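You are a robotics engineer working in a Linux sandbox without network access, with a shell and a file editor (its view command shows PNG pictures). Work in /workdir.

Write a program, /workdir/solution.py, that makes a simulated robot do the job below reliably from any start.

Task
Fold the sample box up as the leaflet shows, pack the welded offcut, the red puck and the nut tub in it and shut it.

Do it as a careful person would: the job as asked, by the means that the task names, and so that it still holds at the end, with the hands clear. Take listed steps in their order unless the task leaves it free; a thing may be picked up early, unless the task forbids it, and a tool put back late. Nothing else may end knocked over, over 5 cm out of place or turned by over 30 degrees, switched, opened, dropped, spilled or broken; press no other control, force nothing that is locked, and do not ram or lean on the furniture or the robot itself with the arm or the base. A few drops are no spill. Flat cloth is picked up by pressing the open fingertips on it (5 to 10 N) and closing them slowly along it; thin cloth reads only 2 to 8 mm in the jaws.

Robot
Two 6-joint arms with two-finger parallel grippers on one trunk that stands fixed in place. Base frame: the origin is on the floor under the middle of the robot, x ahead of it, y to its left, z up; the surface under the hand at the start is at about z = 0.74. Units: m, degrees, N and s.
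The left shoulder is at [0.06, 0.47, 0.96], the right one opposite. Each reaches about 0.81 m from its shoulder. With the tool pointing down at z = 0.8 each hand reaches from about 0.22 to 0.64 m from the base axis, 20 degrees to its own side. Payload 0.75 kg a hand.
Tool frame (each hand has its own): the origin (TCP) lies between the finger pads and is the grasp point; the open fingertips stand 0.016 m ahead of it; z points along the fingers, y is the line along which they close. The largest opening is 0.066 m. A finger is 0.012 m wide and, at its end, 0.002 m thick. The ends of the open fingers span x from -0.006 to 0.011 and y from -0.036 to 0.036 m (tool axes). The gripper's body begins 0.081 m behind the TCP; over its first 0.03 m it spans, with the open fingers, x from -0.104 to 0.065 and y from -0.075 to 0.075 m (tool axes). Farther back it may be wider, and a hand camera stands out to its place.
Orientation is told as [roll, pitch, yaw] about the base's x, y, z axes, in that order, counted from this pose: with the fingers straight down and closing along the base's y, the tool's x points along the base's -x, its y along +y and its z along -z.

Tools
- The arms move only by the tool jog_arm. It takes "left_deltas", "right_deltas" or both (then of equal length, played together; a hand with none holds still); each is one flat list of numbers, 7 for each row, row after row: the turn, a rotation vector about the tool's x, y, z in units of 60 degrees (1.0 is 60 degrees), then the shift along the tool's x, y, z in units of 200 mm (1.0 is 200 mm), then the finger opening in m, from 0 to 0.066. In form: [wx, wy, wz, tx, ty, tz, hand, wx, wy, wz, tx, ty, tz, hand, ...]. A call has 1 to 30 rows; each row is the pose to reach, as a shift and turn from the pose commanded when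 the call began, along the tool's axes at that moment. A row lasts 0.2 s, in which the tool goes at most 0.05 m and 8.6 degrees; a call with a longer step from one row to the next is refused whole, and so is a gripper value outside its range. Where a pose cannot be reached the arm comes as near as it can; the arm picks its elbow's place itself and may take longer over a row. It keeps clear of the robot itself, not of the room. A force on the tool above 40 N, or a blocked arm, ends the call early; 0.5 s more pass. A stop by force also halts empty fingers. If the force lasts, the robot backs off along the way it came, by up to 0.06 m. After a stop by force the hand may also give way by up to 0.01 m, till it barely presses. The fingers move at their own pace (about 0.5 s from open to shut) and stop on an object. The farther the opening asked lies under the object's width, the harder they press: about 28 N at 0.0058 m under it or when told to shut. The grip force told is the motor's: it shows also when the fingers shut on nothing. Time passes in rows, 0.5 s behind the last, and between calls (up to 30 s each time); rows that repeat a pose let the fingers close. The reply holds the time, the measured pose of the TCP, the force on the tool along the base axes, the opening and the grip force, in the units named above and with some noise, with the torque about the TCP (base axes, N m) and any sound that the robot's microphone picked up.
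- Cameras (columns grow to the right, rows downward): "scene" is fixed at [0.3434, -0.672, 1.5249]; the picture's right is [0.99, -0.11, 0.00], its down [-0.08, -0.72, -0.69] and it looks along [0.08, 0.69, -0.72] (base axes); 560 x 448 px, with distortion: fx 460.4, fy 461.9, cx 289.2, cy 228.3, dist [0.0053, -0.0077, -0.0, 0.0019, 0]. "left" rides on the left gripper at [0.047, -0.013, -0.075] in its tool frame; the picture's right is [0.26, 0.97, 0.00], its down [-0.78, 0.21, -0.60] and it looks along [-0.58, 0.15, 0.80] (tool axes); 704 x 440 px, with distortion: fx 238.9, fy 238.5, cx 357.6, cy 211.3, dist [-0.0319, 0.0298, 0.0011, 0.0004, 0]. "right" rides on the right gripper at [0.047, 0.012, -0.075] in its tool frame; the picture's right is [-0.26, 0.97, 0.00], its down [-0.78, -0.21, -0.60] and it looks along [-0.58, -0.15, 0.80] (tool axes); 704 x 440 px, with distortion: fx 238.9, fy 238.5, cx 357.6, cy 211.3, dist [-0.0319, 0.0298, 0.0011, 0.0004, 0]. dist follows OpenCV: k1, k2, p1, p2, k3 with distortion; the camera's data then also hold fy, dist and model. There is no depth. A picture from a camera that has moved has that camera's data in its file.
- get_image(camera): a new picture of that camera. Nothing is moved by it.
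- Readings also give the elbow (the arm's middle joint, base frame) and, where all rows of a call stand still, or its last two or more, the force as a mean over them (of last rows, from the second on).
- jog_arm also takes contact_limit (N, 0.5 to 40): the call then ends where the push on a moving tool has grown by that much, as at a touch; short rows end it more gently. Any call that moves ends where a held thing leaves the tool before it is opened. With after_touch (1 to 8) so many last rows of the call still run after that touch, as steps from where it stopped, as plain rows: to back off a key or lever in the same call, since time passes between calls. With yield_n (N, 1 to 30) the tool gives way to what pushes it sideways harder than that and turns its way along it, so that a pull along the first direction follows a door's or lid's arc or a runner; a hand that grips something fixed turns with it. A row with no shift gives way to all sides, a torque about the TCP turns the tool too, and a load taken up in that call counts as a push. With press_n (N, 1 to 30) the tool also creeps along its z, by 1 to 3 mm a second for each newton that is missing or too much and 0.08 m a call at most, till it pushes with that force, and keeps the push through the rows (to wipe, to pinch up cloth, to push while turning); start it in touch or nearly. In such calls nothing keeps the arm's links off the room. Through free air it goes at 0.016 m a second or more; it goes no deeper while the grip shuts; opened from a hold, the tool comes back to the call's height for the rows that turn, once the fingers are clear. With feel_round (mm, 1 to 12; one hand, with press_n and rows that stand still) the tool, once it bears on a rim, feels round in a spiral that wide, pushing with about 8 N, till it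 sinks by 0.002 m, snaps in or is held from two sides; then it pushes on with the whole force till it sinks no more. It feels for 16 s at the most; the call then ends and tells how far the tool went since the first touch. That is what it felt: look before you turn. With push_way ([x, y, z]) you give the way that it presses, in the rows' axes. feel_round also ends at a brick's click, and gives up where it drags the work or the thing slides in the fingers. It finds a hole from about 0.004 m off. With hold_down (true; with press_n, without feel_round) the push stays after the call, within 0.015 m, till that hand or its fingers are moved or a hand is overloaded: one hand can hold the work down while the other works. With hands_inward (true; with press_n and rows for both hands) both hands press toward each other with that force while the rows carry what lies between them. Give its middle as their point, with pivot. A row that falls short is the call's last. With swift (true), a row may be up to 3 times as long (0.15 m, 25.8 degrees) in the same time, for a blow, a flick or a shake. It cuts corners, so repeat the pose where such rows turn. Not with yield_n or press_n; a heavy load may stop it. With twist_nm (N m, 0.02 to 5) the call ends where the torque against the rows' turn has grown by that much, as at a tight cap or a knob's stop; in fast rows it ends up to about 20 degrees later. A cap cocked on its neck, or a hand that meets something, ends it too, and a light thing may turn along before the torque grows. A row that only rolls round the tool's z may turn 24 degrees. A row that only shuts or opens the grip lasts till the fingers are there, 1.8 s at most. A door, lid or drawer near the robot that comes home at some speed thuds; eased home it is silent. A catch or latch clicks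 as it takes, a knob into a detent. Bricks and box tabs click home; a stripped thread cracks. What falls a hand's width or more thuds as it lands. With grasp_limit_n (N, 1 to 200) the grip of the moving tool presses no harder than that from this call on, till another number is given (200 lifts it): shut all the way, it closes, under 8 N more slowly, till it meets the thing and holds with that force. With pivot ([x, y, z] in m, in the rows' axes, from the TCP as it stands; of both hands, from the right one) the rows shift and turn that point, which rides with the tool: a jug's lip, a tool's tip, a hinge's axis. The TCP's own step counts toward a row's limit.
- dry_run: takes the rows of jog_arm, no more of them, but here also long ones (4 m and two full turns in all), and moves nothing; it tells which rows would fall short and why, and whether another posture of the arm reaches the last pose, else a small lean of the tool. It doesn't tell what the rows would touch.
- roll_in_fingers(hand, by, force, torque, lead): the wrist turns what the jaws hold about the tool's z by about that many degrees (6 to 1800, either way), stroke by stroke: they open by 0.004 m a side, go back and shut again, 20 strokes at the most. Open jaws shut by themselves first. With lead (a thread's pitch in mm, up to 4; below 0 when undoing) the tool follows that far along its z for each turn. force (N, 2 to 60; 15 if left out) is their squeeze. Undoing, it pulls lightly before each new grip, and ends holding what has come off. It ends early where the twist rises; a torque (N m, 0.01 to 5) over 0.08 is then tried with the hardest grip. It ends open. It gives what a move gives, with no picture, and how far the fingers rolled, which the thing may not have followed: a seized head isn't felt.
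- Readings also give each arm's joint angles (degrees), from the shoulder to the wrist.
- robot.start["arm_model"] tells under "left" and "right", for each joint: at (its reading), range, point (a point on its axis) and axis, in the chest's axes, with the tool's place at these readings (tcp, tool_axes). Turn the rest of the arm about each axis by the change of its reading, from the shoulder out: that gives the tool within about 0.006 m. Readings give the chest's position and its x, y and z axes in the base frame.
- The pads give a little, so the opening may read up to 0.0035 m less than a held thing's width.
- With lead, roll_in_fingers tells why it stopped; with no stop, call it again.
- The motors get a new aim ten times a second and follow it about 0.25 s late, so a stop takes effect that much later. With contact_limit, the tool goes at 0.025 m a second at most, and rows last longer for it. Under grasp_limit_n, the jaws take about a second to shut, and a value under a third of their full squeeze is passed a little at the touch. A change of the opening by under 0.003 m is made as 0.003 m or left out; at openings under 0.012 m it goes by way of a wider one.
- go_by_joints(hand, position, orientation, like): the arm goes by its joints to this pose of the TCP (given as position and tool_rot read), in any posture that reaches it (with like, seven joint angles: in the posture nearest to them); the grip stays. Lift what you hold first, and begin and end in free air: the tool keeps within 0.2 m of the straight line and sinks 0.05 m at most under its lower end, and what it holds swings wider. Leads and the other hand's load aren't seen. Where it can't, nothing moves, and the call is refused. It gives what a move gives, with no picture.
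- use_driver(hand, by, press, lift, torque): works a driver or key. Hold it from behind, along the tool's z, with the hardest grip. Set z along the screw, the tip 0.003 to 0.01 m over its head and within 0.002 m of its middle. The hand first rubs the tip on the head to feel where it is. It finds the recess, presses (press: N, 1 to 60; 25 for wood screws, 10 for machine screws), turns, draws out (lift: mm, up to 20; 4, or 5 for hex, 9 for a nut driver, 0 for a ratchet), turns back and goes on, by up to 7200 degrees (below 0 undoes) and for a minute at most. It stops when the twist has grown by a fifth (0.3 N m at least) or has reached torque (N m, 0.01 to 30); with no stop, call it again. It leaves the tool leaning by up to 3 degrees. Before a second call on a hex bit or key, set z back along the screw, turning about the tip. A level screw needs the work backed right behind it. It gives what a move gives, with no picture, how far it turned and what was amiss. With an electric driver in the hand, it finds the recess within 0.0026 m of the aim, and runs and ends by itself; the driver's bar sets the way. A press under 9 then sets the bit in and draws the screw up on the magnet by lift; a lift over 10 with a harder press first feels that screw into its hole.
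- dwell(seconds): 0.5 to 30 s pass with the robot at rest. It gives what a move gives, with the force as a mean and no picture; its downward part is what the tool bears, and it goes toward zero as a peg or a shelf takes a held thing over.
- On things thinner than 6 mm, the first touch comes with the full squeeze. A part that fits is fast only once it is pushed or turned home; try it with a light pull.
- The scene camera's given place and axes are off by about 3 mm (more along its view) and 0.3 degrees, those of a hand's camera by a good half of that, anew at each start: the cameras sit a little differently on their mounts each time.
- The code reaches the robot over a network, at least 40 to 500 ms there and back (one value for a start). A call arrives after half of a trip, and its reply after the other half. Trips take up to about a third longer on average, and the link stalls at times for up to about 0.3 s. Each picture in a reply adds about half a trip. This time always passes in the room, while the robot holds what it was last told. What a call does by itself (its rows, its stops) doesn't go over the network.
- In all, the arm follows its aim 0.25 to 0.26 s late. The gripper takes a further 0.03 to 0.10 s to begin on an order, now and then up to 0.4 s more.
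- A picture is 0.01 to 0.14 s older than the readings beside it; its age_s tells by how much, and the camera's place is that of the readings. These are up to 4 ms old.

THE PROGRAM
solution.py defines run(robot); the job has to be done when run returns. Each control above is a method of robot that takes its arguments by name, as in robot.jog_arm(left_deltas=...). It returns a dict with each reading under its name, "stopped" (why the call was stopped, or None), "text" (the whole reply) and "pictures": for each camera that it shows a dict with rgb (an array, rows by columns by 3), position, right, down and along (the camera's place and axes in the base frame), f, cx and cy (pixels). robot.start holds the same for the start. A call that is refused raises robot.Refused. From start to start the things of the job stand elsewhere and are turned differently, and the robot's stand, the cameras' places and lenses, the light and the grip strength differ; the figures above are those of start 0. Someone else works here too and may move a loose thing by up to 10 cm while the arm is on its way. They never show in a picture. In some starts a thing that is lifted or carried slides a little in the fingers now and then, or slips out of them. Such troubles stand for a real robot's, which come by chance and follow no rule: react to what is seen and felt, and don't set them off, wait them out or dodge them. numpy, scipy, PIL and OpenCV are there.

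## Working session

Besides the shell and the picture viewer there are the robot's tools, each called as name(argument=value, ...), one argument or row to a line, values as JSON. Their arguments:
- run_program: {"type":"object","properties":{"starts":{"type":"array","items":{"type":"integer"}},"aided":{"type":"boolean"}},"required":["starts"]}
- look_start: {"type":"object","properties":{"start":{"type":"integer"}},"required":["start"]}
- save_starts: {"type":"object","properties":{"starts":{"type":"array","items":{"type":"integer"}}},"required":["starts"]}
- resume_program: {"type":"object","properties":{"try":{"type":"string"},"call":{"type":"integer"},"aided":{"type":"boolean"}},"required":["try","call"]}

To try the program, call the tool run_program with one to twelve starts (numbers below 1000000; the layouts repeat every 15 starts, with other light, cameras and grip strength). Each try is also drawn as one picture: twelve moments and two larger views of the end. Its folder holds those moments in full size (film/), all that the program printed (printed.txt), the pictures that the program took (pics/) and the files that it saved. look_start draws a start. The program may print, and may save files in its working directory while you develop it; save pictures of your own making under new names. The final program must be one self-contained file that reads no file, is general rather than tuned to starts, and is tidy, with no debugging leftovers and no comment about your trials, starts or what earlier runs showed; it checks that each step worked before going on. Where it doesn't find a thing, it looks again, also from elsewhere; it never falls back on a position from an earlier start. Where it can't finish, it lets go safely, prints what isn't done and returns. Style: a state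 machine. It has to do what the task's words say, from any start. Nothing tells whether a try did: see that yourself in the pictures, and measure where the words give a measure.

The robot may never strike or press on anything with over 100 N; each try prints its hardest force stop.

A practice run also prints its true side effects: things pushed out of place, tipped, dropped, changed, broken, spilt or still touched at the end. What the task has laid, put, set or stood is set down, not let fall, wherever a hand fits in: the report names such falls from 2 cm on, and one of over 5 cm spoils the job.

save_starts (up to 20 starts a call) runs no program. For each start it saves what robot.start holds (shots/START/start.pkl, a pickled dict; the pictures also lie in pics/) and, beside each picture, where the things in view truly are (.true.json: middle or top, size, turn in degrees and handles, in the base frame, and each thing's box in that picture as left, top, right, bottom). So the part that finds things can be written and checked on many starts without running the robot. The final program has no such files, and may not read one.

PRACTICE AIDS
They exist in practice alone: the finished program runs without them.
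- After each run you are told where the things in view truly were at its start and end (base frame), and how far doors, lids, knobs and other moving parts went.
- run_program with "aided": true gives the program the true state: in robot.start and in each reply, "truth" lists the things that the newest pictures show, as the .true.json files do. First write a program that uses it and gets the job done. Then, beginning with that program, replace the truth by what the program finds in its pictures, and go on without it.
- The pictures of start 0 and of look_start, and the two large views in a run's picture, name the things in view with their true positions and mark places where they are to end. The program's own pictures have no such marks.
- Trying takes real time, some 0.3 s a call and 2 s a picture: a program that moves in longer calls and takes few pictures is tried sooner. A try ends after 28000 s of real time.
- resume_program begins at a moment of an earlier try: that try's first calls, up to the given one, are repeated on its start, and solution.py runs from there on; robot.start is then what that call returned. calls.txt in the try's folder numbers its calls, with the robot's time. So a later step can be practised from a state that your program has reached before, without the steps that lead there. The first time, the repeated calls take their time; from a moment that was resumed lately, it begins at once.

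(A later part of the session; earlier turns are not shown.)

```bash
cd /workdir/dev; sed -n 1,330p steps.py
```

```text
from sight import *

# ---------------------------------------------------------------- getting about, and moving the box

PRESS = 19.0      # holds the card down whichever way the joints' friction acts
HOLD = 15.0       # holds a pinched wall down
GAPE = 58.0       # the opening with which the fingers go down over a wall
AMPLE = 12.0      # so much room to every limit is enough
NO_PUSH = np.zeros(3)
NOTHING = np.zeros((0, 4))


def surface_points(number, spacing=11):
    grid = np.mgrid[-121:121:spacing, -141:233:spacing].reshape(2, -1).T
    grid = grid[inside(PANELS[NAMES[number]].outline, grid)]
    return np.r_[np.c_[grid, np.full(len(grid), CARD / 2)], EDGE_POINT[EDGE_PANEL == number][::2]]


SURFACE = {name: surface_points(number) for number, name in enumerate(NAMES)}


def kind(name):
    return name if isinstance(name, str) else name[0]


def outward(name):
    """The way from a panel's crease to its far edge on the flat blank."""
    return np.cross(Z, PANELS[name].axis)


def crease_spots(name, beyond=0.0):
    """Places along a crease at which to work on it, so far beyond it."""
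    places = {'side': (0, -35, 35), 'wing': (160, 145, 175), 'front ear': (98,), 'back ear': (101,)}.get(kind(name), (0, -40, 40))
    along = abs(PANELS[name].axis) * (name[1] if 'ear' in kind(name) else 1)
    return [PANELS[name].pivot * [1, 1, 0] + along * place + outward(name) * beyond for place in places]


def parked(hand):
    side = np.sign(SHOULDER[hand][1])
    return Aim([330, side * 330, 980], rot(Z * -side * 30) @ FINGERS_DOWN, OPEN)


def carried(aim, before, after):
    """The aim that lies to the box after a change as it did before."""
    return Aim(after.to_world(before.to_box(aim.p)), after.axes @ before.axes.T @ aim.R, aim.opening, aim.push)


def leaning(hand, point, lean, swing=0.0):
    """Tool axes with the wrist leaned from over a point toward the shoulder, or `swing` beside that way."""
    way = point - SHOULDER[hand]
    return rot(Z * (atan2(way[1], way[0]) + swing)) @ rot(-Y * lean) @ FINGERS_DOWN


def swept(aims):
    return np.concatenate([hand_spheres(aim) for aim in aims])


def ranked(options):
    """The options (room, cost, plan) that have room, the best mix of room and cost first."""
    return sorted((option for option in options if option[0] > 0), key=lambda option: option[1] - min(option[0], 30))


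def paired(first, second, plan):
    """The option that needs two others, one for each hand."""
    room = min(first[0], second[0], 30)
    return room, first[1] + second[1] + room - (min(first[0], 30) + min(second[0], 30)) / 2, plan


class Hands(Eyes):
    """Finds room for the hands, takes them from place to place, and lays the box where a step needs it."""

    def __init__(self, robot):
        super().__init__(robot)
        self.surroundings = NOTHING
        self.setbacks = 0      # in the present step; each makes the choice of how to do it more varied
        self.chance = np.random.default_rng(0)

    def angle(self, name):
        return self.belief.angle(name)

    def take_stock(self, but=None):
        """Note what there is to keep clear of, besides the box."""
        loose = [item.spheres(item.pose) for item in self.items if item.pose is not None and item is not but]
        self.surroundings = np.concatenate([self.table.obstacles, *loose])

    def card_points(self, angles=None, without=None):
        placed = place_panels({**self.belief.angles, **(angles or {})}, self.belief.origin, self.belief.axes)
        points = np.concatenate([SURFACE[name] @ R.T + t for name, (R, t) in placed.items() if without not in chain(name)])
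        return np.c_[points, np.full(len(points), CARD / 2)]

    def box_points(self, angles=None, without=None):
        """What stands up of the box or lies in it, as spheres."""
        points = self.card_points(angles, without)
        packed = [item.spheres(self.in_box(item.seat)) for item in self.items if item.seat is not None]
        return np.concatenate([points[points[:, 2] > TABLE + 12], *packed])

    def room(self, hand, aims, obstacles=NOTHING):
        """The least margin that some aims leave; where a hand presses down, the table has to be under it."""
        obstacles = np.r_[self.surroundings, obstacles]
        least = np.inf
        for aim in aims:
            least = min(least, freedom(hand, aim, obstacles))
            if aim.push[2] < -8:
                least = min(least, 2 * (self.table.margin(aim.lowest_tip()) - 5))
            if least <= 0:
                break
        return least

    def choose(self, options, what):
        options = ranked((room, cost + self.chance.uniform(0, 8 * self.setbacks), plan) for room, cost, plan in options)
        if not options:
            raise Trouble(f'no room to {what}')
        self.tell(what, *options[0])  # dev
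        return options[0][2]

    # ---- through free air

    def way_round(self, hand, start, goal):
        """The aim half way between two others that keeps the hand clear of the other one."""
        middle = way_between(hand, start, goal, 1, 1)[1](0.5)
        obstacles = np.r_[self.surroundings, hand_spheres(self.aim(other(hand)))]

        def gap(via):
            return min(12, gap_between(swept([start.toward(via, 0.5), via, via.toward(goal, 0.5)]), obstacles))
        back = unit((SHOULDER[hand] - middle.p) * [1, 1, 0])
        return max((within_reach(hand, middle.but(back * far + Z * high)) for far in (0, 50, 100) for high in (0, 50)), key=gap)

    def travel(self, goals):
        """Take the hands to the goals: up, across, and down."""
        height = self.card_points()[:, 2].max() + 45
        paths = {}
        for hand, goal in goals.items():
            up, over = (within_reach(hand, aim.but(Z * max(0, height - aim.lowest_tip()[2], TABLE + 60 - aim.lowest_tip()[2])))
                        for aim in (self.aim(hand).but(push=NO_PUSH), goal))
            paths[hand] = [up, self.way_round(hand, up, over), over, goal]
        self.move(paths, step=32, turn=7, stay=1, free=True, grasp_limit_n=200)

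    def park(self, *hands):
        goals = {hand: parked(hand) for hand in hands if np.linalg.norm(self.aim(hand).p - parked(hand).p) > 20}
        if goals:
            self.travel(goals)

    def approach(self, hand, aim, height):
        """Bring a hand over an aim and look; returns the aim, moved along with what the look has corrected."""
        before = self.belief.copy()
        self.travel({hand: within_reach(hand, aim.but(Z * height, push=NO_PUSH))})
        self.look(hand)
        return carried(aim, before, self.belief)

    def let_up(self, hand, lift=0.0):
        """Take a press off, and the fingers up by `lift`."""
        eased = self.aim(hand).but(push=NO_PUSH)
        self.move({hand: [eased, within_reach(hand, eased.but(Z * lift))]}, step=15, free=lift > 10, stay=1)

    def let_go(self, hand, opening=GAPE):
        self.move({hand: [self.aim(hand).but(opening=opening, push=NO_PUSH)]}, stay=2)
        self.let_up(hand, 50)

    def withdraw(self):
        """Let go of whatever the hands hold or press, and draw them back the way the fingers point."""
        self.move({hand: [self.aim(hand).but(opening=max(self.arms[hand].opening + 6, 26), push=NO_PUSH)] for hand in HANDS},
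                  stay=2, grasp_limit_n=200)
        for hand in sorted(HANDS, key=lambda hand: -self.aim(hand).p[2]):
            aim = self.aim(hand)
            if aim.p[2] < TABLE + 200:
                self.move({hand: [within_reach(hand, aim.but(25 * Z - 35 * aim.R[:, 2]))]}, step=12, free=True)
            self.park(hand)

    # ---- pressing and pinching

    def plan_pin(self, hand, spots, obstacles):
        """The ways in which a hand's closed fingers can press on one of some spots of the flat card."""
        for spot, lean, swing, spin in itertools.product(spots, (0, 12, 22, 32, 42), (0, -25, 25, -50, 50), (0, -45, 45)):
            if lean or not swing:
                point = self.belief.to_world(spot + Z * CARD)
                aim = touch(point, leaning(hand, point, lean, swing) @ rot(Z * spin), 0, push=-Z * PRESS)
                yield self.room(hand, [aim, aim.but(Z * 45)], obstacles), 0.25 * lean + 0.05 * abs(swing) + 0.05 * abs(spin), aim

    def press(self, hand, aim):
        aim = self.approach(hand, aim, 45)
        eased = aim.but(push=NO_PUSH)
        self.reach({hand: eased.but(Z * 7)}, within=2.5, step=15)
        self.move({hand: [eased, aim]}, step=4, stay=1)
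        self.report('pressed', hand)  # dev

    def handles(self):
        """The raised side walls; or, while there is none, the raised ears."""
        raised = [name for name in HINGES if self.angle(name) > 40]
        return [name for name in raised if kind(name) == 'side'] \
            or [name for name in raised if 'ear' in kind(name) and self.angle(PANELS[name].parent) < 20]

    def pinch_aims(self, name, upright=False):
        """The ways in which a hand can take a raised wall, ear or wing by its faces, each with its cost."""
        across = self.belief.axes @ outward(name)
        spots = [spot + X * name[1] * 4 for spot in crease_spots(name)] if 'ear' in kind(name) else crease_spots(name)
        rolls = (0,) if upright or self.angle('front') > 70 else (0, 12, 24)
        for spot, lean, roll, flip in itertools.product(spots, range(-50, 51, 10), rolls, (1, -1)):
            point = self.belief.to_world(spot + Z * 6 + outward(name) * 4 * sin(roll))
            yield 0.25 * abs(lean) + 0.5 * roll, touch(point, tool_axes(across, lean, roll, flip), 0)

    def pinch(self, hand, aim):
        aim = self.approach(hand, aim.but(opening=GAPE), 50)
        self.reach({hand: aim}, within=2, step=15)
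        self.move({hand: [aim.but(opening=0)]}, stay=2)
        self.report('pinched', hand)  # dev
        if not 0.5 < self.arms[hand].opening < 9:
            raise Trouble('the fingers did not close on the card')

    def plan_hold(self, hand, wall, obstacles):
        return ranked((self.room(hand, [aim.but(opening=GAPE, push=-Z * HOLD)], obstacles), cost, aim)
                      for cost, aim in self.pinch_aims(wall, upright=True))

    def hold(self, hand, wall, aim):
        """Hold a side wall upright, and the box down by it."""
        self.pinch(hand, aim)
        lower = self.aim(hand).but(-Z * 3)
        self.move({hand: [lower, lower.but(push=-Z * HOLD)]}, stay=1)
        self.belief.expect(wall, 89, 3)
        self.belief.loosen(3, 2)

    # ---- laying the box where a step has room

    @contextlib.contextmanager
    def imagining(self, place):
        real, self.belief = self.belief, self.belief.at(place)
        try:
            yield
        finally:
            self.belief = real

    def clearance(self, place):
        """How far the box at a place would be from touching anything, or from tipping off the table."""
        with self.imagining(place):
            points = self.card_points()
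        return min(gap_between(points[::2], self.surroundings), self.table.margin(points.mean(0)) - 25)

    def slide_path(self, place):
        """Places on the way to another: shifting and turning together, or else one after the other."""
        along = np.linspace(0, 1, 7)
        early, late = np.minimum(2 * along, 1), np.maximum(2 * along - 1, 0)
        paths = [self.belief.x[PLACE] + np.c_[shift, shift, turn] * self.belief.way_to(place)
                 for shift, turn in ((along, along), (early, late), (late, early))]
        return max(paths, key=lambda path: min(8, *map(self.clearance, path[1:-1])))

    def plan_carry(self, path):
        obstacles, later = self.box_points(), [self.belief.at(place) for place in path[:0:-2]]
        for handle, hand in itertools.product(self.handles(), HANDS):
            for cost, aim in self.pinch_aims(handle):
                room = self.room(hand, [aim.but(opening=GAPE)], obstacles)
                if room > 0:
                    yield min(room, self.room(hand, (carried(aim, self.belief, step) for step in later))), cost, (hand, aim)

    def carry(self, place):
        """Slide the box by a handle to a place, or as far toward it as one grip allows."""
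        belief, path = self.belief, self.slide_path(place)
        for count in (7, 5, 3):
            options = ranked(self.plan_carry(path[:count]))
            if options and options[0][0] > 4:
                break
        hand, aim = self.choose(options, 'move the box')
        self.park(other(hand))
        self.pinch(hand, aim)
        aims = [carried(self.aim(hand), belief, belief.at(step)) for step in path[:count]]
        self.move({hand: [aim.but(Z * 2) for aim in aims] + aims[-1:]}, step=12, turn=4, stay=1)
        belief.x[PLACE] = path[count - 1]
        belief.loosen(6, 4)
        self.let_go(hand)
        self.look(hand)
        self.report('carried', hand, True)  # dev

    def lies_at(self, place):
        way = self.belief.way_to(place)
        return np.linalg.norm(way[:2]) < 20 and abs(way[2]) < 7

    def find_place(self, plan, home):
        """The place nearest to a home at which a step has ample room, or else the one where it has the most."""
        def room_at(place):
            if self.clearance(place) < 2:
                return 0
            with self.imagining(place):
                return max((option[0] for option in ranked(plan())[:3]), default=0)
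        offsets = sorted(itertools.product((0, 15, 30, 50, -15), (0, -25, 25), (0, -10, 10)), key=lambda way: np.linalg.norm(vec(*way) * [1, 1, 2.5]))
        tried = []
        for place in [home + offset for offset in offsets]:
            for spot in [self.belief.x[PLACE]] * bool(self.lies_at(place) and not any(self.lies_at(spot) for _, spot in tried)) + [place]:
                tried.append((room_at(spot), spot))
                if tried[-1][0] >= AMPLE - 0.25 * len(tried):
                    return spot
        return max(tried, key=lambda entry: entry[0])[1]

    def prepare(self, plan, home, what):
        """Have the box lie where a step has room, and choose how to do the step there."""
        if home is not None:
            place = self.find_place(plan, home)
            for _ in range(4):
                way = self.belief.way_to(place)
                if np.linalg.norm(way[:2]) < 9 and abs(way[2]) < 4:
                    break
                self.carry(place)
        return self.choose(plan(), what)


# ---------------------------------------------------------------- folding

LEVEL = -1.0      # the roll at which one fingertip is on the card and the other just over the table


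def spring_back(angle):
    """Where a crease comes to rest after it was folded so far."""
    return 0.59 * (angle - 15)


class Straddle:
    """Folding a flap up with one hand: one finger pins the panel that the flap is hinged to, and the
    other takes the flap's edge along by friction while the hand rolls about the pinning fingertip."""

    def __init__(self, name, hand, spot, lean, flip):
        self.hand, self.spot, self.lean, self.flip = hand, spot, lean, flip
        self.outward = outward(name)
        self.length = ((PANELS[name].outline - PANELS[name].pivot[:2]) @ self.outward[:2]).max()
        self.most = 38 if 'ear' in kind(name) else 30
        self.begin_at(0)

    def begin_at(self, angle):
        self.start = max(angle, 0)
        self.inset = min(59.5 - self.length * cos(self.start) - 3 * sin(self.start), max(self.length + 3, 30))

    def aim(self, belief, roll, opening, lift=0.0, push=PRESS):
        R = tool_axes(belief.axes @ self.outward, self.lean, -roll, self.flip)
        pin = belief.to_world(self.spot - self.outward * self.inset + Z * (CARD + lift))
```

```bash
cd /workdir/dev; sed -n 330,600p steps.py
```

```text
        pin = belief.to_world(self.spot - self.outward * self.inset + Z * (CARD + lift))
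        return touch(pin, R, opening, -self.flip, -Z * push)

    def edge(self, angle, short=0.0):
        """The flap's outer face at its edge, or `short` of it, from the pinning fingertip: outward and up."""
        radius = self.length - short
        return vec(self.inset + radius * cos(angle) + 1.5 * sin(angle), radius * sin(angle) - 1.5 - 1.5 * cos(angle))

    def grip(self, angle):
        """Roll and opening that bring the flap to an angle."""
        edge, depth = self.edge(angle), min(self.edge(self.start)[1] + CARD, 14)
        roll = np.clip(atan2(edge[1], edge[0]) - np.degrees(np.arcsin(min(1, depth / np.linalg.norm(edge)))), LEVEL, self.most)
        if angle - roll > 90:
            roll = min(atan2(*self.edge(angle, depth)[::-1]), self.most)
            return roll, self.inset * (cos(roll) + sin(roll) * cos(angle - roll) / sin(angle - roll)) + 1.5
        return roll, edge @ [cos(roll), sin(roll)] - 0.1 * (edge @ [-sin(roll), cos(roll)])

    def stroke(self, belief, goal):
        """The aims of one stroke and the angle it gets to: the edge sticks to the pad until the flap is well ahead of the roll."""
        end = next(angle for angle in range(int(self.start), 181) if angle >= goal or self.grip(angle)[0] >= self.most)
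        if end - self.most > 58:
            end = goal
        grips = [self.grip(angle) for angle in np.linspace(self.start, end, int((end - self.start) / 7) + 2)]
        return [self.aim(belief, roll, max(opening - 4, 3)) for roll, opening in grips], end

    def outline(self, belief):
        return [self.aim(belief, LEVEL, OPEN, lift, 0) for lift in (0, 45)] + [self.aim(belief, self.most, opening) for opening in (OPEN, 3)]


def strip_point(front, top, inner, radius=26):
    """A point of the inner wall's outer face, so far from its crease, and the face's normal, in the box's axes."""
    def way(angle):
        return vec(0, -cos(angle), sin(angle))
    total = front + top + inner
    return PANELS['front'].pivot + 37.2 * way(front) + 6.7 * way(front + top) + radius * way(total) + 1.5 * way(total - 90), way(total - 90)


def floor_point(beyond, height):
    """A point so far outside the front wall's crease, and so high."""
    return vec(0, PANELS['front'].pivot[1] - beyond, height), Z


class Folder(Hands):
    """The ways of folding the blank."""

    # ---- a flap, with one hand

    def plan_straddle(self, name):
        obstacles = self.box_points(without=name)
        leans = (0, -10, 10, -18, 18, -25, 25, -32, 32)
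        for hand, (rank, spot), lean, flip in itertools.product(HANDS, enumerate(crease_spots(name)), leans, (1, -1)):
            fold = Straddle(name, hand, spot, lean, flip)
            yield self.room(hand, fold.outline(self.belief), obstacles), 0.6 * abs(lean) + 3 * (rank > 0), fold

    def straddle(self, name, goal, enough, home):
        """Fold a flap toward `goal`, stroke by stroke and a little farther each time, until it stays at `enough`."""
        fold = self.prepare(lambda: self.plan_straddle(name), home, f'fold the {kind(name)}')
        belief, hand, idle = self.belief, fold.hand, 0
        self.park(other(hand))
        fold.begin_at(self.angle(name))
        self.travel({hand: fold.aim(belief, LEVEL, OPEN, 45, 0)})
        self.look(hand)
        while idle < 3:
            fold.begin_at(self.angle(name))
            self.reach({hand: fold.aim(belief, LEVEL, OPEN, 8, 0)}, step=15)
            if fold.start < 15:
                self.look(hand)
            self.move({hand: [fold.aim(belief, LEVEL, OPEN, 0, 0), fold.aim(belief, LEVEL, OPEN)]}, step=4, stay=1)
            path, end = fold.stroke(belief, goal)
            self.move({hand: [fold.aim(belief, fold.grip(fold.start)[0], OPEN), path[0]]}, turn=4, step=5, stay=2, grasp_limit_n=9)
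            self.move({hand: path}, turn=4, step=5, stay=3, grasp_limit_n=9 if end < 100 else 22)
            self.report(f'stroke to {end}', hand)  # dev
            freed = path[-1].but(path[-1].R[:, 1] * fold.flip * (OPEN - path[-1].opening) / 2, OPEN, NO_PUSH)
            over = fold.aim(belief, LEVEL, OPEN, 22, 0)
            self.move({hand: [freed, freed.but(Z * 12), over]}, step=8, stay=1, free=True, grasp_limit_n=200)
            views = [self.view(hand)]
            beside = within_reach(hand, over.but(Z * 28 + belief.axes @ fold.outward * 50))
            beside = beside if self.room(hand, [beside]) > -10 else over.but(Z * 28)
            self.move({hand: [over.but(Z * 24), beside]}, stay=1, free=True)
            belief.loosen(3, 1.5)
            self.absorb(views + [self.view(hand)], name, np.arange(fold.start, max(spring_back(end), fold.start) + 14, 11))
            self.report('rest', None, True)  # dev
            if self.angle(name) >= enough:
                return
            self.move({hand: [over.but(Z * 24)]}, free=True)
            idle += self.angle(name) < fold.start + 4
            goal = min(goal + 5 * (end == goal), 176)
        raise Trouble(f'the {kind(name)} does not stay up')

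    # ---- a fresh crease, with both hands

    def swing(self, aim, name, angles, share):
        """The aims that carry a pinched point round a crease, with the hand taking a share of the turn."""
        pivot, axis = self.belief.to_world(PANELS[name].pivot), self.belief.axes @ PANELS[name].axis
        return [Aim(pivot + rot(axis * angle) @ (aim.p - pivot), rot(axis * angle * share) @ aim.R, aim.opening) for angle in angles]

    def swung_points(self, name, angle):
        pivot, axis = self.belief.to_world(PANELS[name].pivot), self.belief.axes @ PANELS[name].axis
        points = self.card_points(without=name)
        swung = pivot + (points[:, :3] - pivot) @ rot(axis * angle).T
        return np.r_[self.box_points(), np.c_[swung, points[:, 3]][swung[:, 2] > TABLE + 12]]

    def plan_bend(self, name, angle):
        lifted = name == 'back'
        spots = crease_spots(name, -45) + crease_spots(name, -57) if lifted else crease_spots(name, 7)
        flat, raised = self.box_points(), self.box_points({name: angle}) if lifted else self.swung_points(name, -angle)
        angles = np.linspace(0, angle if lifted else -angle, 9)
        handles = [('wing', 1), ('wing', -1)] if lifted else [handle for handle in self.handles() if name not in chain(handle)]
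        for hand in HANDS:
            grips = []
            for handle in handles:
                share = 0.8 if name == 'flap' else 0.7 if kind(handle) == 'side' and name != 'front' else 1.0
                for cost, aim in self.pinch_aims(handle):
                    room = self.room(hand, [aim.but(opening=GAPE)], flat)
                    if room > 0:
                        grips.append((min(room, self.room(hand, self.swing(aim, name, angles[4::4], share))), cost, (aim, share)))
            for grip in ranked(grips)[:5:2]:
                aim, share = grip[2]
                obstacles = np.r_[raised, swept(self.swing(aim.but(opening=GAPE), name, angles[::2], share))]
                for pin in self.plan_pin(other(hand), spots, obstacles):
                    yield paired(grip, pin, (hand, aim, angles, share, pin[2]))

    def bend(self, name, angle, home):
        """Break a crease: one hand pins the card on one side of it, and the other swings what is on its other side."""
        hand, grip, angles, share, pin = self.prepare(lambda: self.plan_bend(name, angle), home, f'bend the {kind(name)}')
        belief, before = self.belief, self.belief.copy()
        self.park(other(hand))
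        self.pinch(hand, grip)
        belief.loosen(3, 2)
        belief.doubt(10, self.handles())
        self.press(other(hand), carried(pin, before, belief))
        path = self.swing(self.aim(hand), name, angles, share)
        self.move({hand: path}, step=12, turn=4, stay=1)
        self.report('swung', [hand, other(hand)])  # dev
        self.move({hand: path[:2:-1] if angles[-1] > 0 else path[::-1]}, step=15, stay=1)
        self.let_go(hand)
        self.let_up(other(hand), 50)
        for handle in self.handles():
            belief.expect(handle, before.angle(handle), 6)
        belief.loosen(4, 2)
        belief.expect(name, spring_back(angle) if angles[-1] > 0 else 10, 8)
        self.look(other(hand), hand)
        self.report('bent', None, True)  # dev

    # ---- the ears

    def ear_path(self, hand, name, angles, lean, face):
        """The aims at which closed fingers touch an ear's outer (-1) or inner (1) face, with its wall upright."""
        def point(angle):
            R, t = place_panels({PANELS[name].parent: 90, name: angle}, self.belief.origin, self.belief.axes)[name]
            crease = PANELS[name].pivot[1]
            return R @ vec(name[1] * 116, crease + np.sign(crease) * 29, CARD / 2 + 10.5 * face) + t
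        R = leaning(hand, point(70), lean)
        return [Aim.tip(point(angle) + R[:, 2] * 19, R, 0) for angle in angles]

    def plan_ear(self, name, start, end):
        """While the side wall is loose the other hand holds it, and later it pins the base."""
        wall, face = PANELS[name].parent, np.sign(start - end)
        obstacles, others = self.box_points({wall: 90}), self.box_points(without=wall)
        for hand in HANDS:
            paths = [(self.ear_path(hand, name, np.linspace(start, end, 4), lean, face), lean) for lean in range(0, 45, 6)]
            for push in ranked((self.room(hand, path, others), 0.5 * lean, (path, lean)) for path, lean in paths)[:3]:
                path, lean = push[2]
                taken = np.r_[obstacles, swept(path)]
                holds = self.plan_pin(other(hand), [vec(x * name[1], -22, 0) for x in (-50, 0, 45)], taken) \
                    if self.angle('front') > 70 else self.plan_hold(other(hand), wall, taken)
                for hold in holds:
                    yield paired(push, hold, (hand, lean, hold[2]))

    def turn_ear(self, name, end, home):
        """Push an ear round with the side of the closed fingers."""
        belief, wall, loose = self.belief, PANELS[name].parent, self.angle('front') < 70
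        face, rest = (1 if end < self.angle(name) else -1), self.angle(wall)
        start = self.angle(name) + 20 * face
        hand, lean, hold = self.prepare(lambda: self.plan_ear(name, start, end), home, f'turn the {kind(name)}')

        def path(*angles):
            return self.ear_path(hand, name, angles, lean, face)
        self.park(hand)
        if loose:
            self.hold(other(hand), wall, hold)
        else:
            self.press(other(hand), hold)
        self.travel({hand: within_reach(hand, path(start)[0].but(Z * 40))})
        self.look(hand)
        self.reach({hand: path(start)[0]}, within=3, step=15)
        for part in np.array_split(np.linspace(start, end, 13)[1:], 3):
            self.shove({hand: path(*part)}, step=8)
        self.move({hand: path(end)}, stay=1)
        self.report('pushed', hand)  # dev
        back = path(end + 48 * face)[0]
        self.move({hand: [back, within_reach(hand, back.but(Z * 45))]}, step=12, free=True)
        self.let_go(other(hand), GAPE * loose)
        belief.expect(wall, max(rest, 48), 6 if loose else 1)
        belief.loosen(3, 2)
        self.absorb([self.view(hand), self.view(other(hand))], name, np.arange(-20, 50, 14) if face > 0 else np.arange(10, 100, 14))
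        self.report('ear', None, True)  # dev

    # ---- the double front wall

    def roll_path(self, side, flip, end_lean):
        """The strokes that roll the front strip over: a finger lifts it and leads it over the ears, while the other
        pushes the wall on `side` upright; then the hand turns across the wall and pinches it together."""
        axes, top, inner = self.belief.axes, max(self.angle('top'), 0), max(self.angle('inner'), 0)

        def aim(spot, turn, roll, lean, opening):
            R = tool_axes(axes @ (X * side * cos(turn) - Y * sin(turn)), -side * lean, roll, flip)
            return touch(self.belief.to_world(spot[0] + X * side * 42), R, opening, -flip, normal=axes @ spot[1])

        def strip(front, least_top=0, least_inner=0):
            return strip_point(front, max(top, least_top), max(inner, least_inner))
        lift = [aim(floor_point(98, 3), 0, 0, 30, 0), aim(floor_point(73, 4), 0, 0, 30, 0)] \
            + [aim(strip(front), 0, 0, lean, 0) for front, lean in ((20, 30), (35, 30), (50, 28), (65, 26), (80, 24), (90, 22))]
        over = [aim(strip(91, angle, 12), 0, roll, lean, opening) for angle, roll, lean, opening in (
            (3, 6, 16, 30), (18, 13, 10, OPEN), (33, 20, 5, OPEN), (48, 25, 2, OPEN), (60, 25, 2, OPEN), (62, 25, 2, 48), (78, 18, 4, 45), (91, 10, 6, 43))]
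        across = [aim(strip_point(90, 90, 14), turn, 10, 6 + (end_lean - 6) * turn / 90, opening)
                  for turn, opening in ((0, OPEN), (30, OPEN), (60, OPEN), (90, OPEN), (90, 40))]
        down = [aim(floor_point(beyond, height), 90, roll, end_lean, opening) for beyond, height, roll, opening in (
            (-28, 27, 8, 34), (-25, 21, 5, 30), (-23, 16, 3, 27), (-22, 11, 0, 26), (-22, 5, 0, 26), (-3.5, 5, 0, 0))]
        return [lift[:1], lift[1:3], lift[3:5], lift[5:]] + [[aim] for aim in over + across + down]

    def plan_roll(self, side):
        for hand, flip, end_lean in itertools.product(HANDS, (1, -1), (10, 0, -10, -20, -30)):
            aims = sum(self.roll_path(side, flip, end_lean), [])
            roll = self.room(hand, aims), 0.2 * abs(end_lean)
            if roll[0] > 0:
                taken = np.r_[self.box_points({('side', -side): 90}), swept(aims[::2])]
                for hold in self.plan_hold(other(hand), ('side', -side), taken)[:2]:
                    yield paired(roll, hold, (hand, flip, end_lean, hold[2]))

    def roll_front(self, side, home):
        hand, flip, end_lean, hold = self.prepare(lambda: self.plan_roll(side), home, 'roll the front wall')
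        self.park(hand)
        self.hold(other(hand), ('side', -side), hold)
        self.travel({hand: within_reach(hand, self.roll_path(side, flip, end_lean)[0][0].but(Z * 40))})
        self.look(hand)
        first, *strokes = self.roll_path(side, flip, end_lean)
        self.reach({hand: first[0]}, within=2, step=15)
        for stroke in strokes:
            self.shove({hand: stroke}, step=9)
            self.report('roll', hand)  # dev
        self.move({hand: [self.aim(hand).but(opening=30)]}, stay=2)
        self.let_up(hand, 55)
        self.let_go(other(hand))
        self.expect_wall(75, 104, 4)
        self.belief.loosen(3, 2)
        self.look(hand, other(hand))
        self.report('rolled', None, True)  # dev

    def expect_wall(self, top, inner, spread):
        for name in ('front', ('side', 1), ('side', -1), ('front ear', 1), ('front ear', -1)):
            self.belief.expect(name, 89, spread / 2)
        self.belief.expect('top', top, spread)
        self.belief.expect('inner', inner, spread)

    def plan_seat(self, x):
        point, obstacles = self.belief.to_world(vec(x, -54, 42)), self.box_points(without='front')
        for hand, lean, roll, flip in itertools.product(HANDS, range(-30, 31, 10), (8, 16), (1, -1)):
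            aim = touch(point, tool_axes(self.belief.axes @ -Y, lean, roll, flip), 0, push=-Z * HOLD)
            yield self.room(hand, [aim, aim.but(Z * 45)], obstacles), 0.4 * abs(lean) + 0.5 * roll, (hand, aim)

    def seat_tabs(self, x):
        """Press on the top of the double wall, so that its tabs go into their slots."""
        hand, aim = self.choose(self.plan_seat(x), 'press the tabs in')
        self.park(other(hand))
        self.press(hand, aim)
        self.move({hand: [self.aim(hand)]}, stay=2)
        self.let_up(hand, 45)
        self.belief.loosen(2, 1)
        self.look(hand)
```

```bash
cd /workdir/dev; cat lid.py
```

```text
from steps import *

# ---------------------------------------------------------------- the lid

LID_TORQUE = 140.0   # N mm that keep the lid's crease bending
LID_GRIP = 68.0      # how far from its crease the lid is pushed down


class Closer(Folder):
    """One hand pushes the lid over from behind; the other holds the box by the double wall, and then guides the flap in."""

    def lid_stations(self):
        back, lid = self.angle('back'), self.angle('lid')
        return [(back, lid, 30)] + [(back + (90 - back) * k, lid + max(15 - lid, 0) * k, 0) for k in np.linspace(0, 1, 6)]

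    def raising_path(self, R, x, stations):
        """Closed fingers push the lid's end with their side while it leans out, and then its face with their tip."""
        behind = self.belief.axes[:, 1]
        side = unit(behind - R[:, 2] * (behind @ R[:, 2]))
        aims = []
        for back, lid, gap in stations:
            axes, shift = place_panels({'back': back, 'lid': lid}, self.belief.origin, self.belief.axes)['lid']
            if axes[:, 2] @ R[:, 2] < 0.4:
                aims.append(Aim.tip(axes @ vec(x, 204, 0) + shift + R[:, 2] * 16 + side * 10 + behind * gap, R, 0))
            else:
                aims.append(touch(axes @ vec(x, 190, -gap) + shift, R, 0, normal=-axes[:, 2]))
        return aims

    def on_lid(self, R, x, lid, grip=LID_GRIP, more=0.0):
        """Closed fingers bend the lid to an angle, pushing a little more downward than square to it."""
        axes, shift = place_panels({'back': 90, 'lid': lid}, self.belief.origin, self.belief.axes)['lid']
        tilt = max(90 - lid - 18, 0)
        way = self.belief.axes @ vec(0, -sin(tilt), -cos(tilt))
        push = way * LID_TORQUE / grip / (way @ axes[:, 2]) - Z * more
        return touch(axes @ vec(x, 96 + grip, 0) + shift, R, 0, push=push, normal=-axes[:, 2])

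    def guide(self, R, x, y, z, force=0.0):
        """Closed fingers with their inner side at y and their end at z, pushing toward the back."""
        point, behind = self.belief.to_world(vec(x, y, z)), self.belief.axes[:, 1]
        aim = touch(point, R, 0, normal=-behind, push=behind * force)
        return aim.but(Z * (touch(point, R, 0).p - aim.p)[2])

    def anchor(self, R, x):
        return touch(self.belief.to_world(vec(x, -55, 40)), R, 0, push=self.belief.axes @ vec(0, 1.5, -17))

    def plan_lid(self):
        behind, stations, obstacles = self.belief.axes[:, 1], self.lid_stations(), self.box_points()
        for hand, x in itertools.product(HANDS, (0, -25, 25)):
            guides = ranked((self.room(other(hand), [self.anchor(G, x), self.guide(G, x, -90, 56), self.guide(G, x, -45, 43)]), 0.3 * abs(lean), G)
                            for lean in range(-20, 21, 10) for flip in (1, -1) for G in [tool_axes(-behind, lean, 24, flip)])
            for lean, roll, flip in itertools.product(range(-30, 31, 10), (32, 38), (1, -1)) if guides else ():
                R = tool_axes(behind, lean, roll, flip)
                path, closing = self.raising_path(R, x, stations[::2]), [self.on_lid(R, x, lid) for lid in (45, 64, 82)]
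                push = min(self.room(hand, path[:1], obstacles), self.room(hand, path + closing)), 0.2 * abs(lean) + 0.1 * abs(x)
                for room, cost, G in guides[:3] if push[0] > 0 else ():
                    gap = gap_between(swept(closing[1:]), hand_spheres(self.guide(G, x, -45, 43)))
                    yield paired(push, (min(room, 2 * gap), cost), (hand, x, R, G))

    def push_back_up(self, hand, x, R, G):
        """Hold the box, and push the lid until the back wall stands upright. Returns the way that the pushing hand took."""
        self.park(hand)
        self.press(other(hand), self.anchor(G, x))
        self.travel({hand: within_reach(hand, self.raising_path(R, x, self.lid_stations())[0].but(Z * 35))})
        self.look(hand)
        path = self.raising_path(R, x, self.lid_stations())
        self.reach({hand: path[0]}, within=3)
        self.move({hand: path[1:]}, step=10, stay=1)
        self.report('back up', HANDS)  # dev
        return path

    def raise_back(self, plan):
        hand = plan[0]
        path = self.push_back_up(*plan)
        self.move({hand: [*path[:2:-1], within_reach(hand, path[3].but(Z * 45 + self.belief.axes[:, 1] * 20))]}, step=15, free=True)
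        self.let_up(other(hand), 50)
        self.belief.loosen(3, 2)
        self.belief.doubt(5, ['lid'])
        self.absorb([self.view(other(hand)), self.view(hand)], 'back', range(20, 60, 8))
        self.report('back rests', None, True)  # dev

    def shut_lid(self, hand, x, R, G):
        belief, guide = self.belief, other(hand)
        rest = max(self.angle('lid'), 15)
        self.push_back_up(hand, x, R, G)
        self.move({hand: [self.on_lid(R, x, rest, 85)] + [self.on_lid(R, x, lid) for lid in np.linspace(rest + 5, 46, 4)]}, step=8)
        self.report('lid over', HANDS)  # dev
        self.let_up(guide)
        off = [self.aim(guide).but(belief.axes @ way) for way in (vec(0, -15, 4), vec(0, -35, 10))]
        self.move({guide: off + [self.guide(G, x, -92, 56)]}, step=15, free=True)
        self.move({hand: [self.on_lid(R, x, lid) for lid in (55, 65)]}, step=6, stay=1)
        belief.expect('back', 90, 1.5)
        belief.loosen(3, 1.5)
        self.absorb([self.view(guide)], 'lid', (50, 58, 66))
        self.report('lid low', HANDS, True)  # dev
        self.reach({guide: self.guide(G, x, -74, 55)}, step=8)
        for y, z, force, lid in ((-60, 51, 1.3, 65), (-47, 49, 2.6, 65), (-46, 41.5, 2.6, 68), (-47, 41.5, 2.6, 76), (-48, 41.5, 2.0, 83)):
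            self.move({guide: [self.guide(G, x, y, z, force)], hand: [self.on_lid(R, x, lid, more=force * (lid - 55) / 10)]}, step=4, stay=1)
            self.report(f'flap {y, lid}', HANDS)  # dev
            self.show('back', 'lid', 'flap')  # dev
        self.move({guide: [self.guide(G, x, -62, 47), self.guide(G, x, -92, 60)]}, free=True)
        belief.expect('flap', 93, 4)
        belief.loosen(3, 1.5)
        self.absorb([self.view(guide)], 'lid', (68, 74, 80, 86))
        self.report('flap in', HANDS, True)  # dev
        if self.angle('lid') < 76:
            raise Trouble('the flap has not gone in')
        self.move({hand: [self.on_lid(R, x, 91, more=4), self.on_lid(R, x, 91, more=12)]}, step=4, stay=2)
        self.report('home', hand)  # dev
        self.let_up(hand, 70)
        belief.expect('back', 87, 2)
        belief.expect('lid', 92, 3)
        belief.expect('flap', 87, 1)


# ---------------------------------------------------------------- picking things up and setting them down

GRASP = 12.0      # the squeeze with which a thing is held


def heading(angle):
    return vec(cos(angle), sin(angle), 0)


def grasp(item, pose, across, lean, opening):
    """The aim that holds an item at a pose, with the fingers closing at an angle to its length."""
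    return Aim.tip(pose[:3] + Z * item.height / 2, tool_axes(heading(pose[3] + across), lean), opening)


def route_poses(start, goal, vias, height):
    """Poses of a carried thing, from over one pose by way of some points to over another."""
    corners = np.array([start[:2], *vias, goal[:2]])
    gone = np.r_[0, np.cumsum(np.linalg.norm(np.diff(corners, axis=0), axis=1) + 1e-6)]
    turn = wrap(goal[3] - start[3])
    marks = np.union1d(gone, np.linspace(0, gone[-1], int(max(gone[-1] / 35, abs(turn) / 12)) + 2))
    return [vec(np.interp(mark, gone, corners[:, 0]), np.interp(mark, gone, corners[:, 1]), TABLE + height, start[3] + turn * mark / gone[-1])
            for mark in marks]


class Packer(Closer):
    """Carries the things to pack, upright and low."""

    def plan_transfer(self, item, goal, turns):
        """The ways to take an item to a pose, at which the fingers close across it at one of some turns to that pose."""
        start, obstacles = self.whereabouts(item), self.box_points()
        if item.seat is not None:
            obstacles = obstacles[gaps(obstacles, item.spheres(start)) > -10]
        gape = OPEN if item.seat is None else item.width + 14
        takes = np.arange(0, 360, 30) + goal[3] if item.round else start[3] + vec(0, 180)
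        for hand, lean in itertools.product(HANDS, (0, -10, 10, -20, 20, -30, 30)):
            def room_at(pose, opening):
                aim = grasp(item, pose, 90, lean, opening)
                return self.room(hand, [aim, aim.but(Z * 55)], obstacles), inverse(hand, aim.p, aim.R)[5], pose
            picks = [pick for pick in (room_at(vec(*start[:3], angle), gape) for angle in takes) if pick[0] > 0]
            puts = [put for put in (room_at(goal + vec(0, 0, 0, turn), item.width + 10) for turn in turns) if put[0] > 0] if picks else []
            for pick, put in itertools.product(picks, puts):
                if abs(pick[1] - put[1]) < 170:
                    cost = 0.3 * abs(lean) + 0.04 * abs(pick[1] - put[1]) + 0.2 * abs(wrap(2 * (put[2][3] - goal[3])))
                    yield min(pick[0], put[0]), cost, (hand, lean, gape, pick[2], put[2])

    def find_route(self, item, hand, lean, start, goal):
        """The lowest way over the table on which the item and the hand pass everything."""
        card = self.card_points()
        packed = [thing.spheres(self.in_box(thing.seat)) for thing in self.items if thing.seat is not None and thing is not item]
        obstacles = np.concatenate([card, *packed, self.surroundings])
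        detours = [[]] + [[self.belief.to_world(vec(x * side, y, 0))[:2] for x, y in points] for side in (1, -1)
                          for points in ([(125, 70)], [(135, 190), (125, 50)], [(135, 270), (135, 100)])]
        for height, vias in itertools.product((14, 36, 50, 70, 100, 135, 170), detours):
            poses = route_poses(start, goal, vias, height)
            if all(self.table.margin(pose) > 5 for pose in poses[1:-1]) \
                    and gap_between(np.concatenate([item.spheres(pose) for pose in poses]), obstacles) > 7 \
                    and self.room(hand, (grasp(item, pose, 90, lean, item.width) for pose in poses), obstacles) > 0:
                return poses
        raise Trouble(f'no way to carry the {item.name}')

    def sight(self, item, hand, pose):
        """Where a hand's camera shows an item that should be near a pose."""
        view = self.view(hand)
        found, sure = item.fit(view, pose)
        self.saw_item(view, item, found, sure)  # dev
        if sure < 1.1:
            raise Trouble(f'the {item.name} is not where it was')
        self.note(item, found)
        return vec(*found[:3], pose[3] + (0 if item.round else wrap(2 * (found[3] - pose[3])) / 2))

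    def pick_up(self, item, hand, lean, gape, pose):
        self.park(other(hand))
        self.travel({hand: within_reach(hand, grasp(item, pose, 90, lean, gape).but(Z * 70))})
        pose = self.sight(item, hand, pose)
        self.reach({hand: grasp(item, pose, 90, lean, gape).but(Z * 28)}, within=2.5)
        pose = self.sight(item, hand, pose)
        self.reach({hand: grasp(item, pose, 90, lean, gape)}, within=2, step=12)
        self.move({hand: [grasp(item, pose, 90, lean, item.width - 8)]}, stay=6, grasp_limit_n=GRASP)
        self.report('grasped', hand)  # dev
        if abs(self.arms[hand].opening - item.width + 1) > 5:
            raise Trouble(f'the fingers did not close on the {item.name}')
        return pose

    def slippage(self, item, hand, lean, pose):
        """How far an item that should be held at a pose has shifted in the fingers."""
        if self.arms[hand].opening < item.width - 6:
            raise Trouble(f'the {item.name} has slipped out')
        view = self.view(hand)
        held = pose + np.r_[self.actual(hand).p - grasp(item, pose, 90, lean, 0).p, 0]
        steps = 3 * np.array([np.r_[heading(pose[3]), 0], np.r_[Z, 0]])
        found, quality = match(view, evidence(view, item.colour), item.solids, [held], steps)
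        self.saw_item(view, item, found, quality / item.sure, held)  # dev
        return (found - held)[:3].clip(-10, 10) * (quality > item.sure)

    def transfer(self, item, plan):
        """Take an item to where a plan has it go; the place moves along with the box, if a look corrects that."""
        hand, lean, gape, start, goal = plan
        self.find_route(item, hand, lean, start, goal)
        start = self.pick_up(item, hand, lean, gape, start)
        shut, before = item.width - 8, self.belief.copy()
        try:
            route = self.find_route(item, hand, lean, start, goal)
            item.pose = item.seat = None
            self.move({hand: [grasp(item, pose, 90, lean, shut) for pose in route]}, step=18, turn=5, stay=1, free=True)
            if np.linalg.norm(before.to_box(goal[:3])) < 100:
                self.look(hand)
                goal = vec(*self.belief.to_world(before.to_box(goal[:3])), goal[3] + self.belief.x[5] - before.x[5])
            aim = grasp(item, goal, 90, lean, shut).but(-self.slippage(item, hand, lean, route[-1]))
            self.reach({hand: aim.but(Z * min(route[-1][2] - goal[2], 30))}, within=2, step=12)
            self.reach({hand: aim.but(Z * 5)}, step=8)
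            self.move({hand: [aim.but(push=-Z * 3)]}, step=3, stay=1)
        finally:
            self.set_down(item, hand)
        self.report('set down', hand)  # dev
        self.belief.loosen(1, 1)
        self.sight(item, hand, goal)

    def set_down(self, item, hand):
        """Lower a held item until it stands, let go, and draw the fingers up."""
        height = self.actual(hand).fingertip()[2] - item.height / 2 - TABLE
        if height > 12 and self.arms[hand].opening > item.width - 6:
            with contextlib.suppress(Trouble):
                self.move({hand: [self.aim(hand).but(-Z * height)]}, step=8, contact_limit=8)
        self.move({hand: [self.aim(hand).but(opening=item.width + 9, push=NO_PUSH)]}, stay=2, grasp_limit_n=200)
        self.let_up(hand, 55)
```

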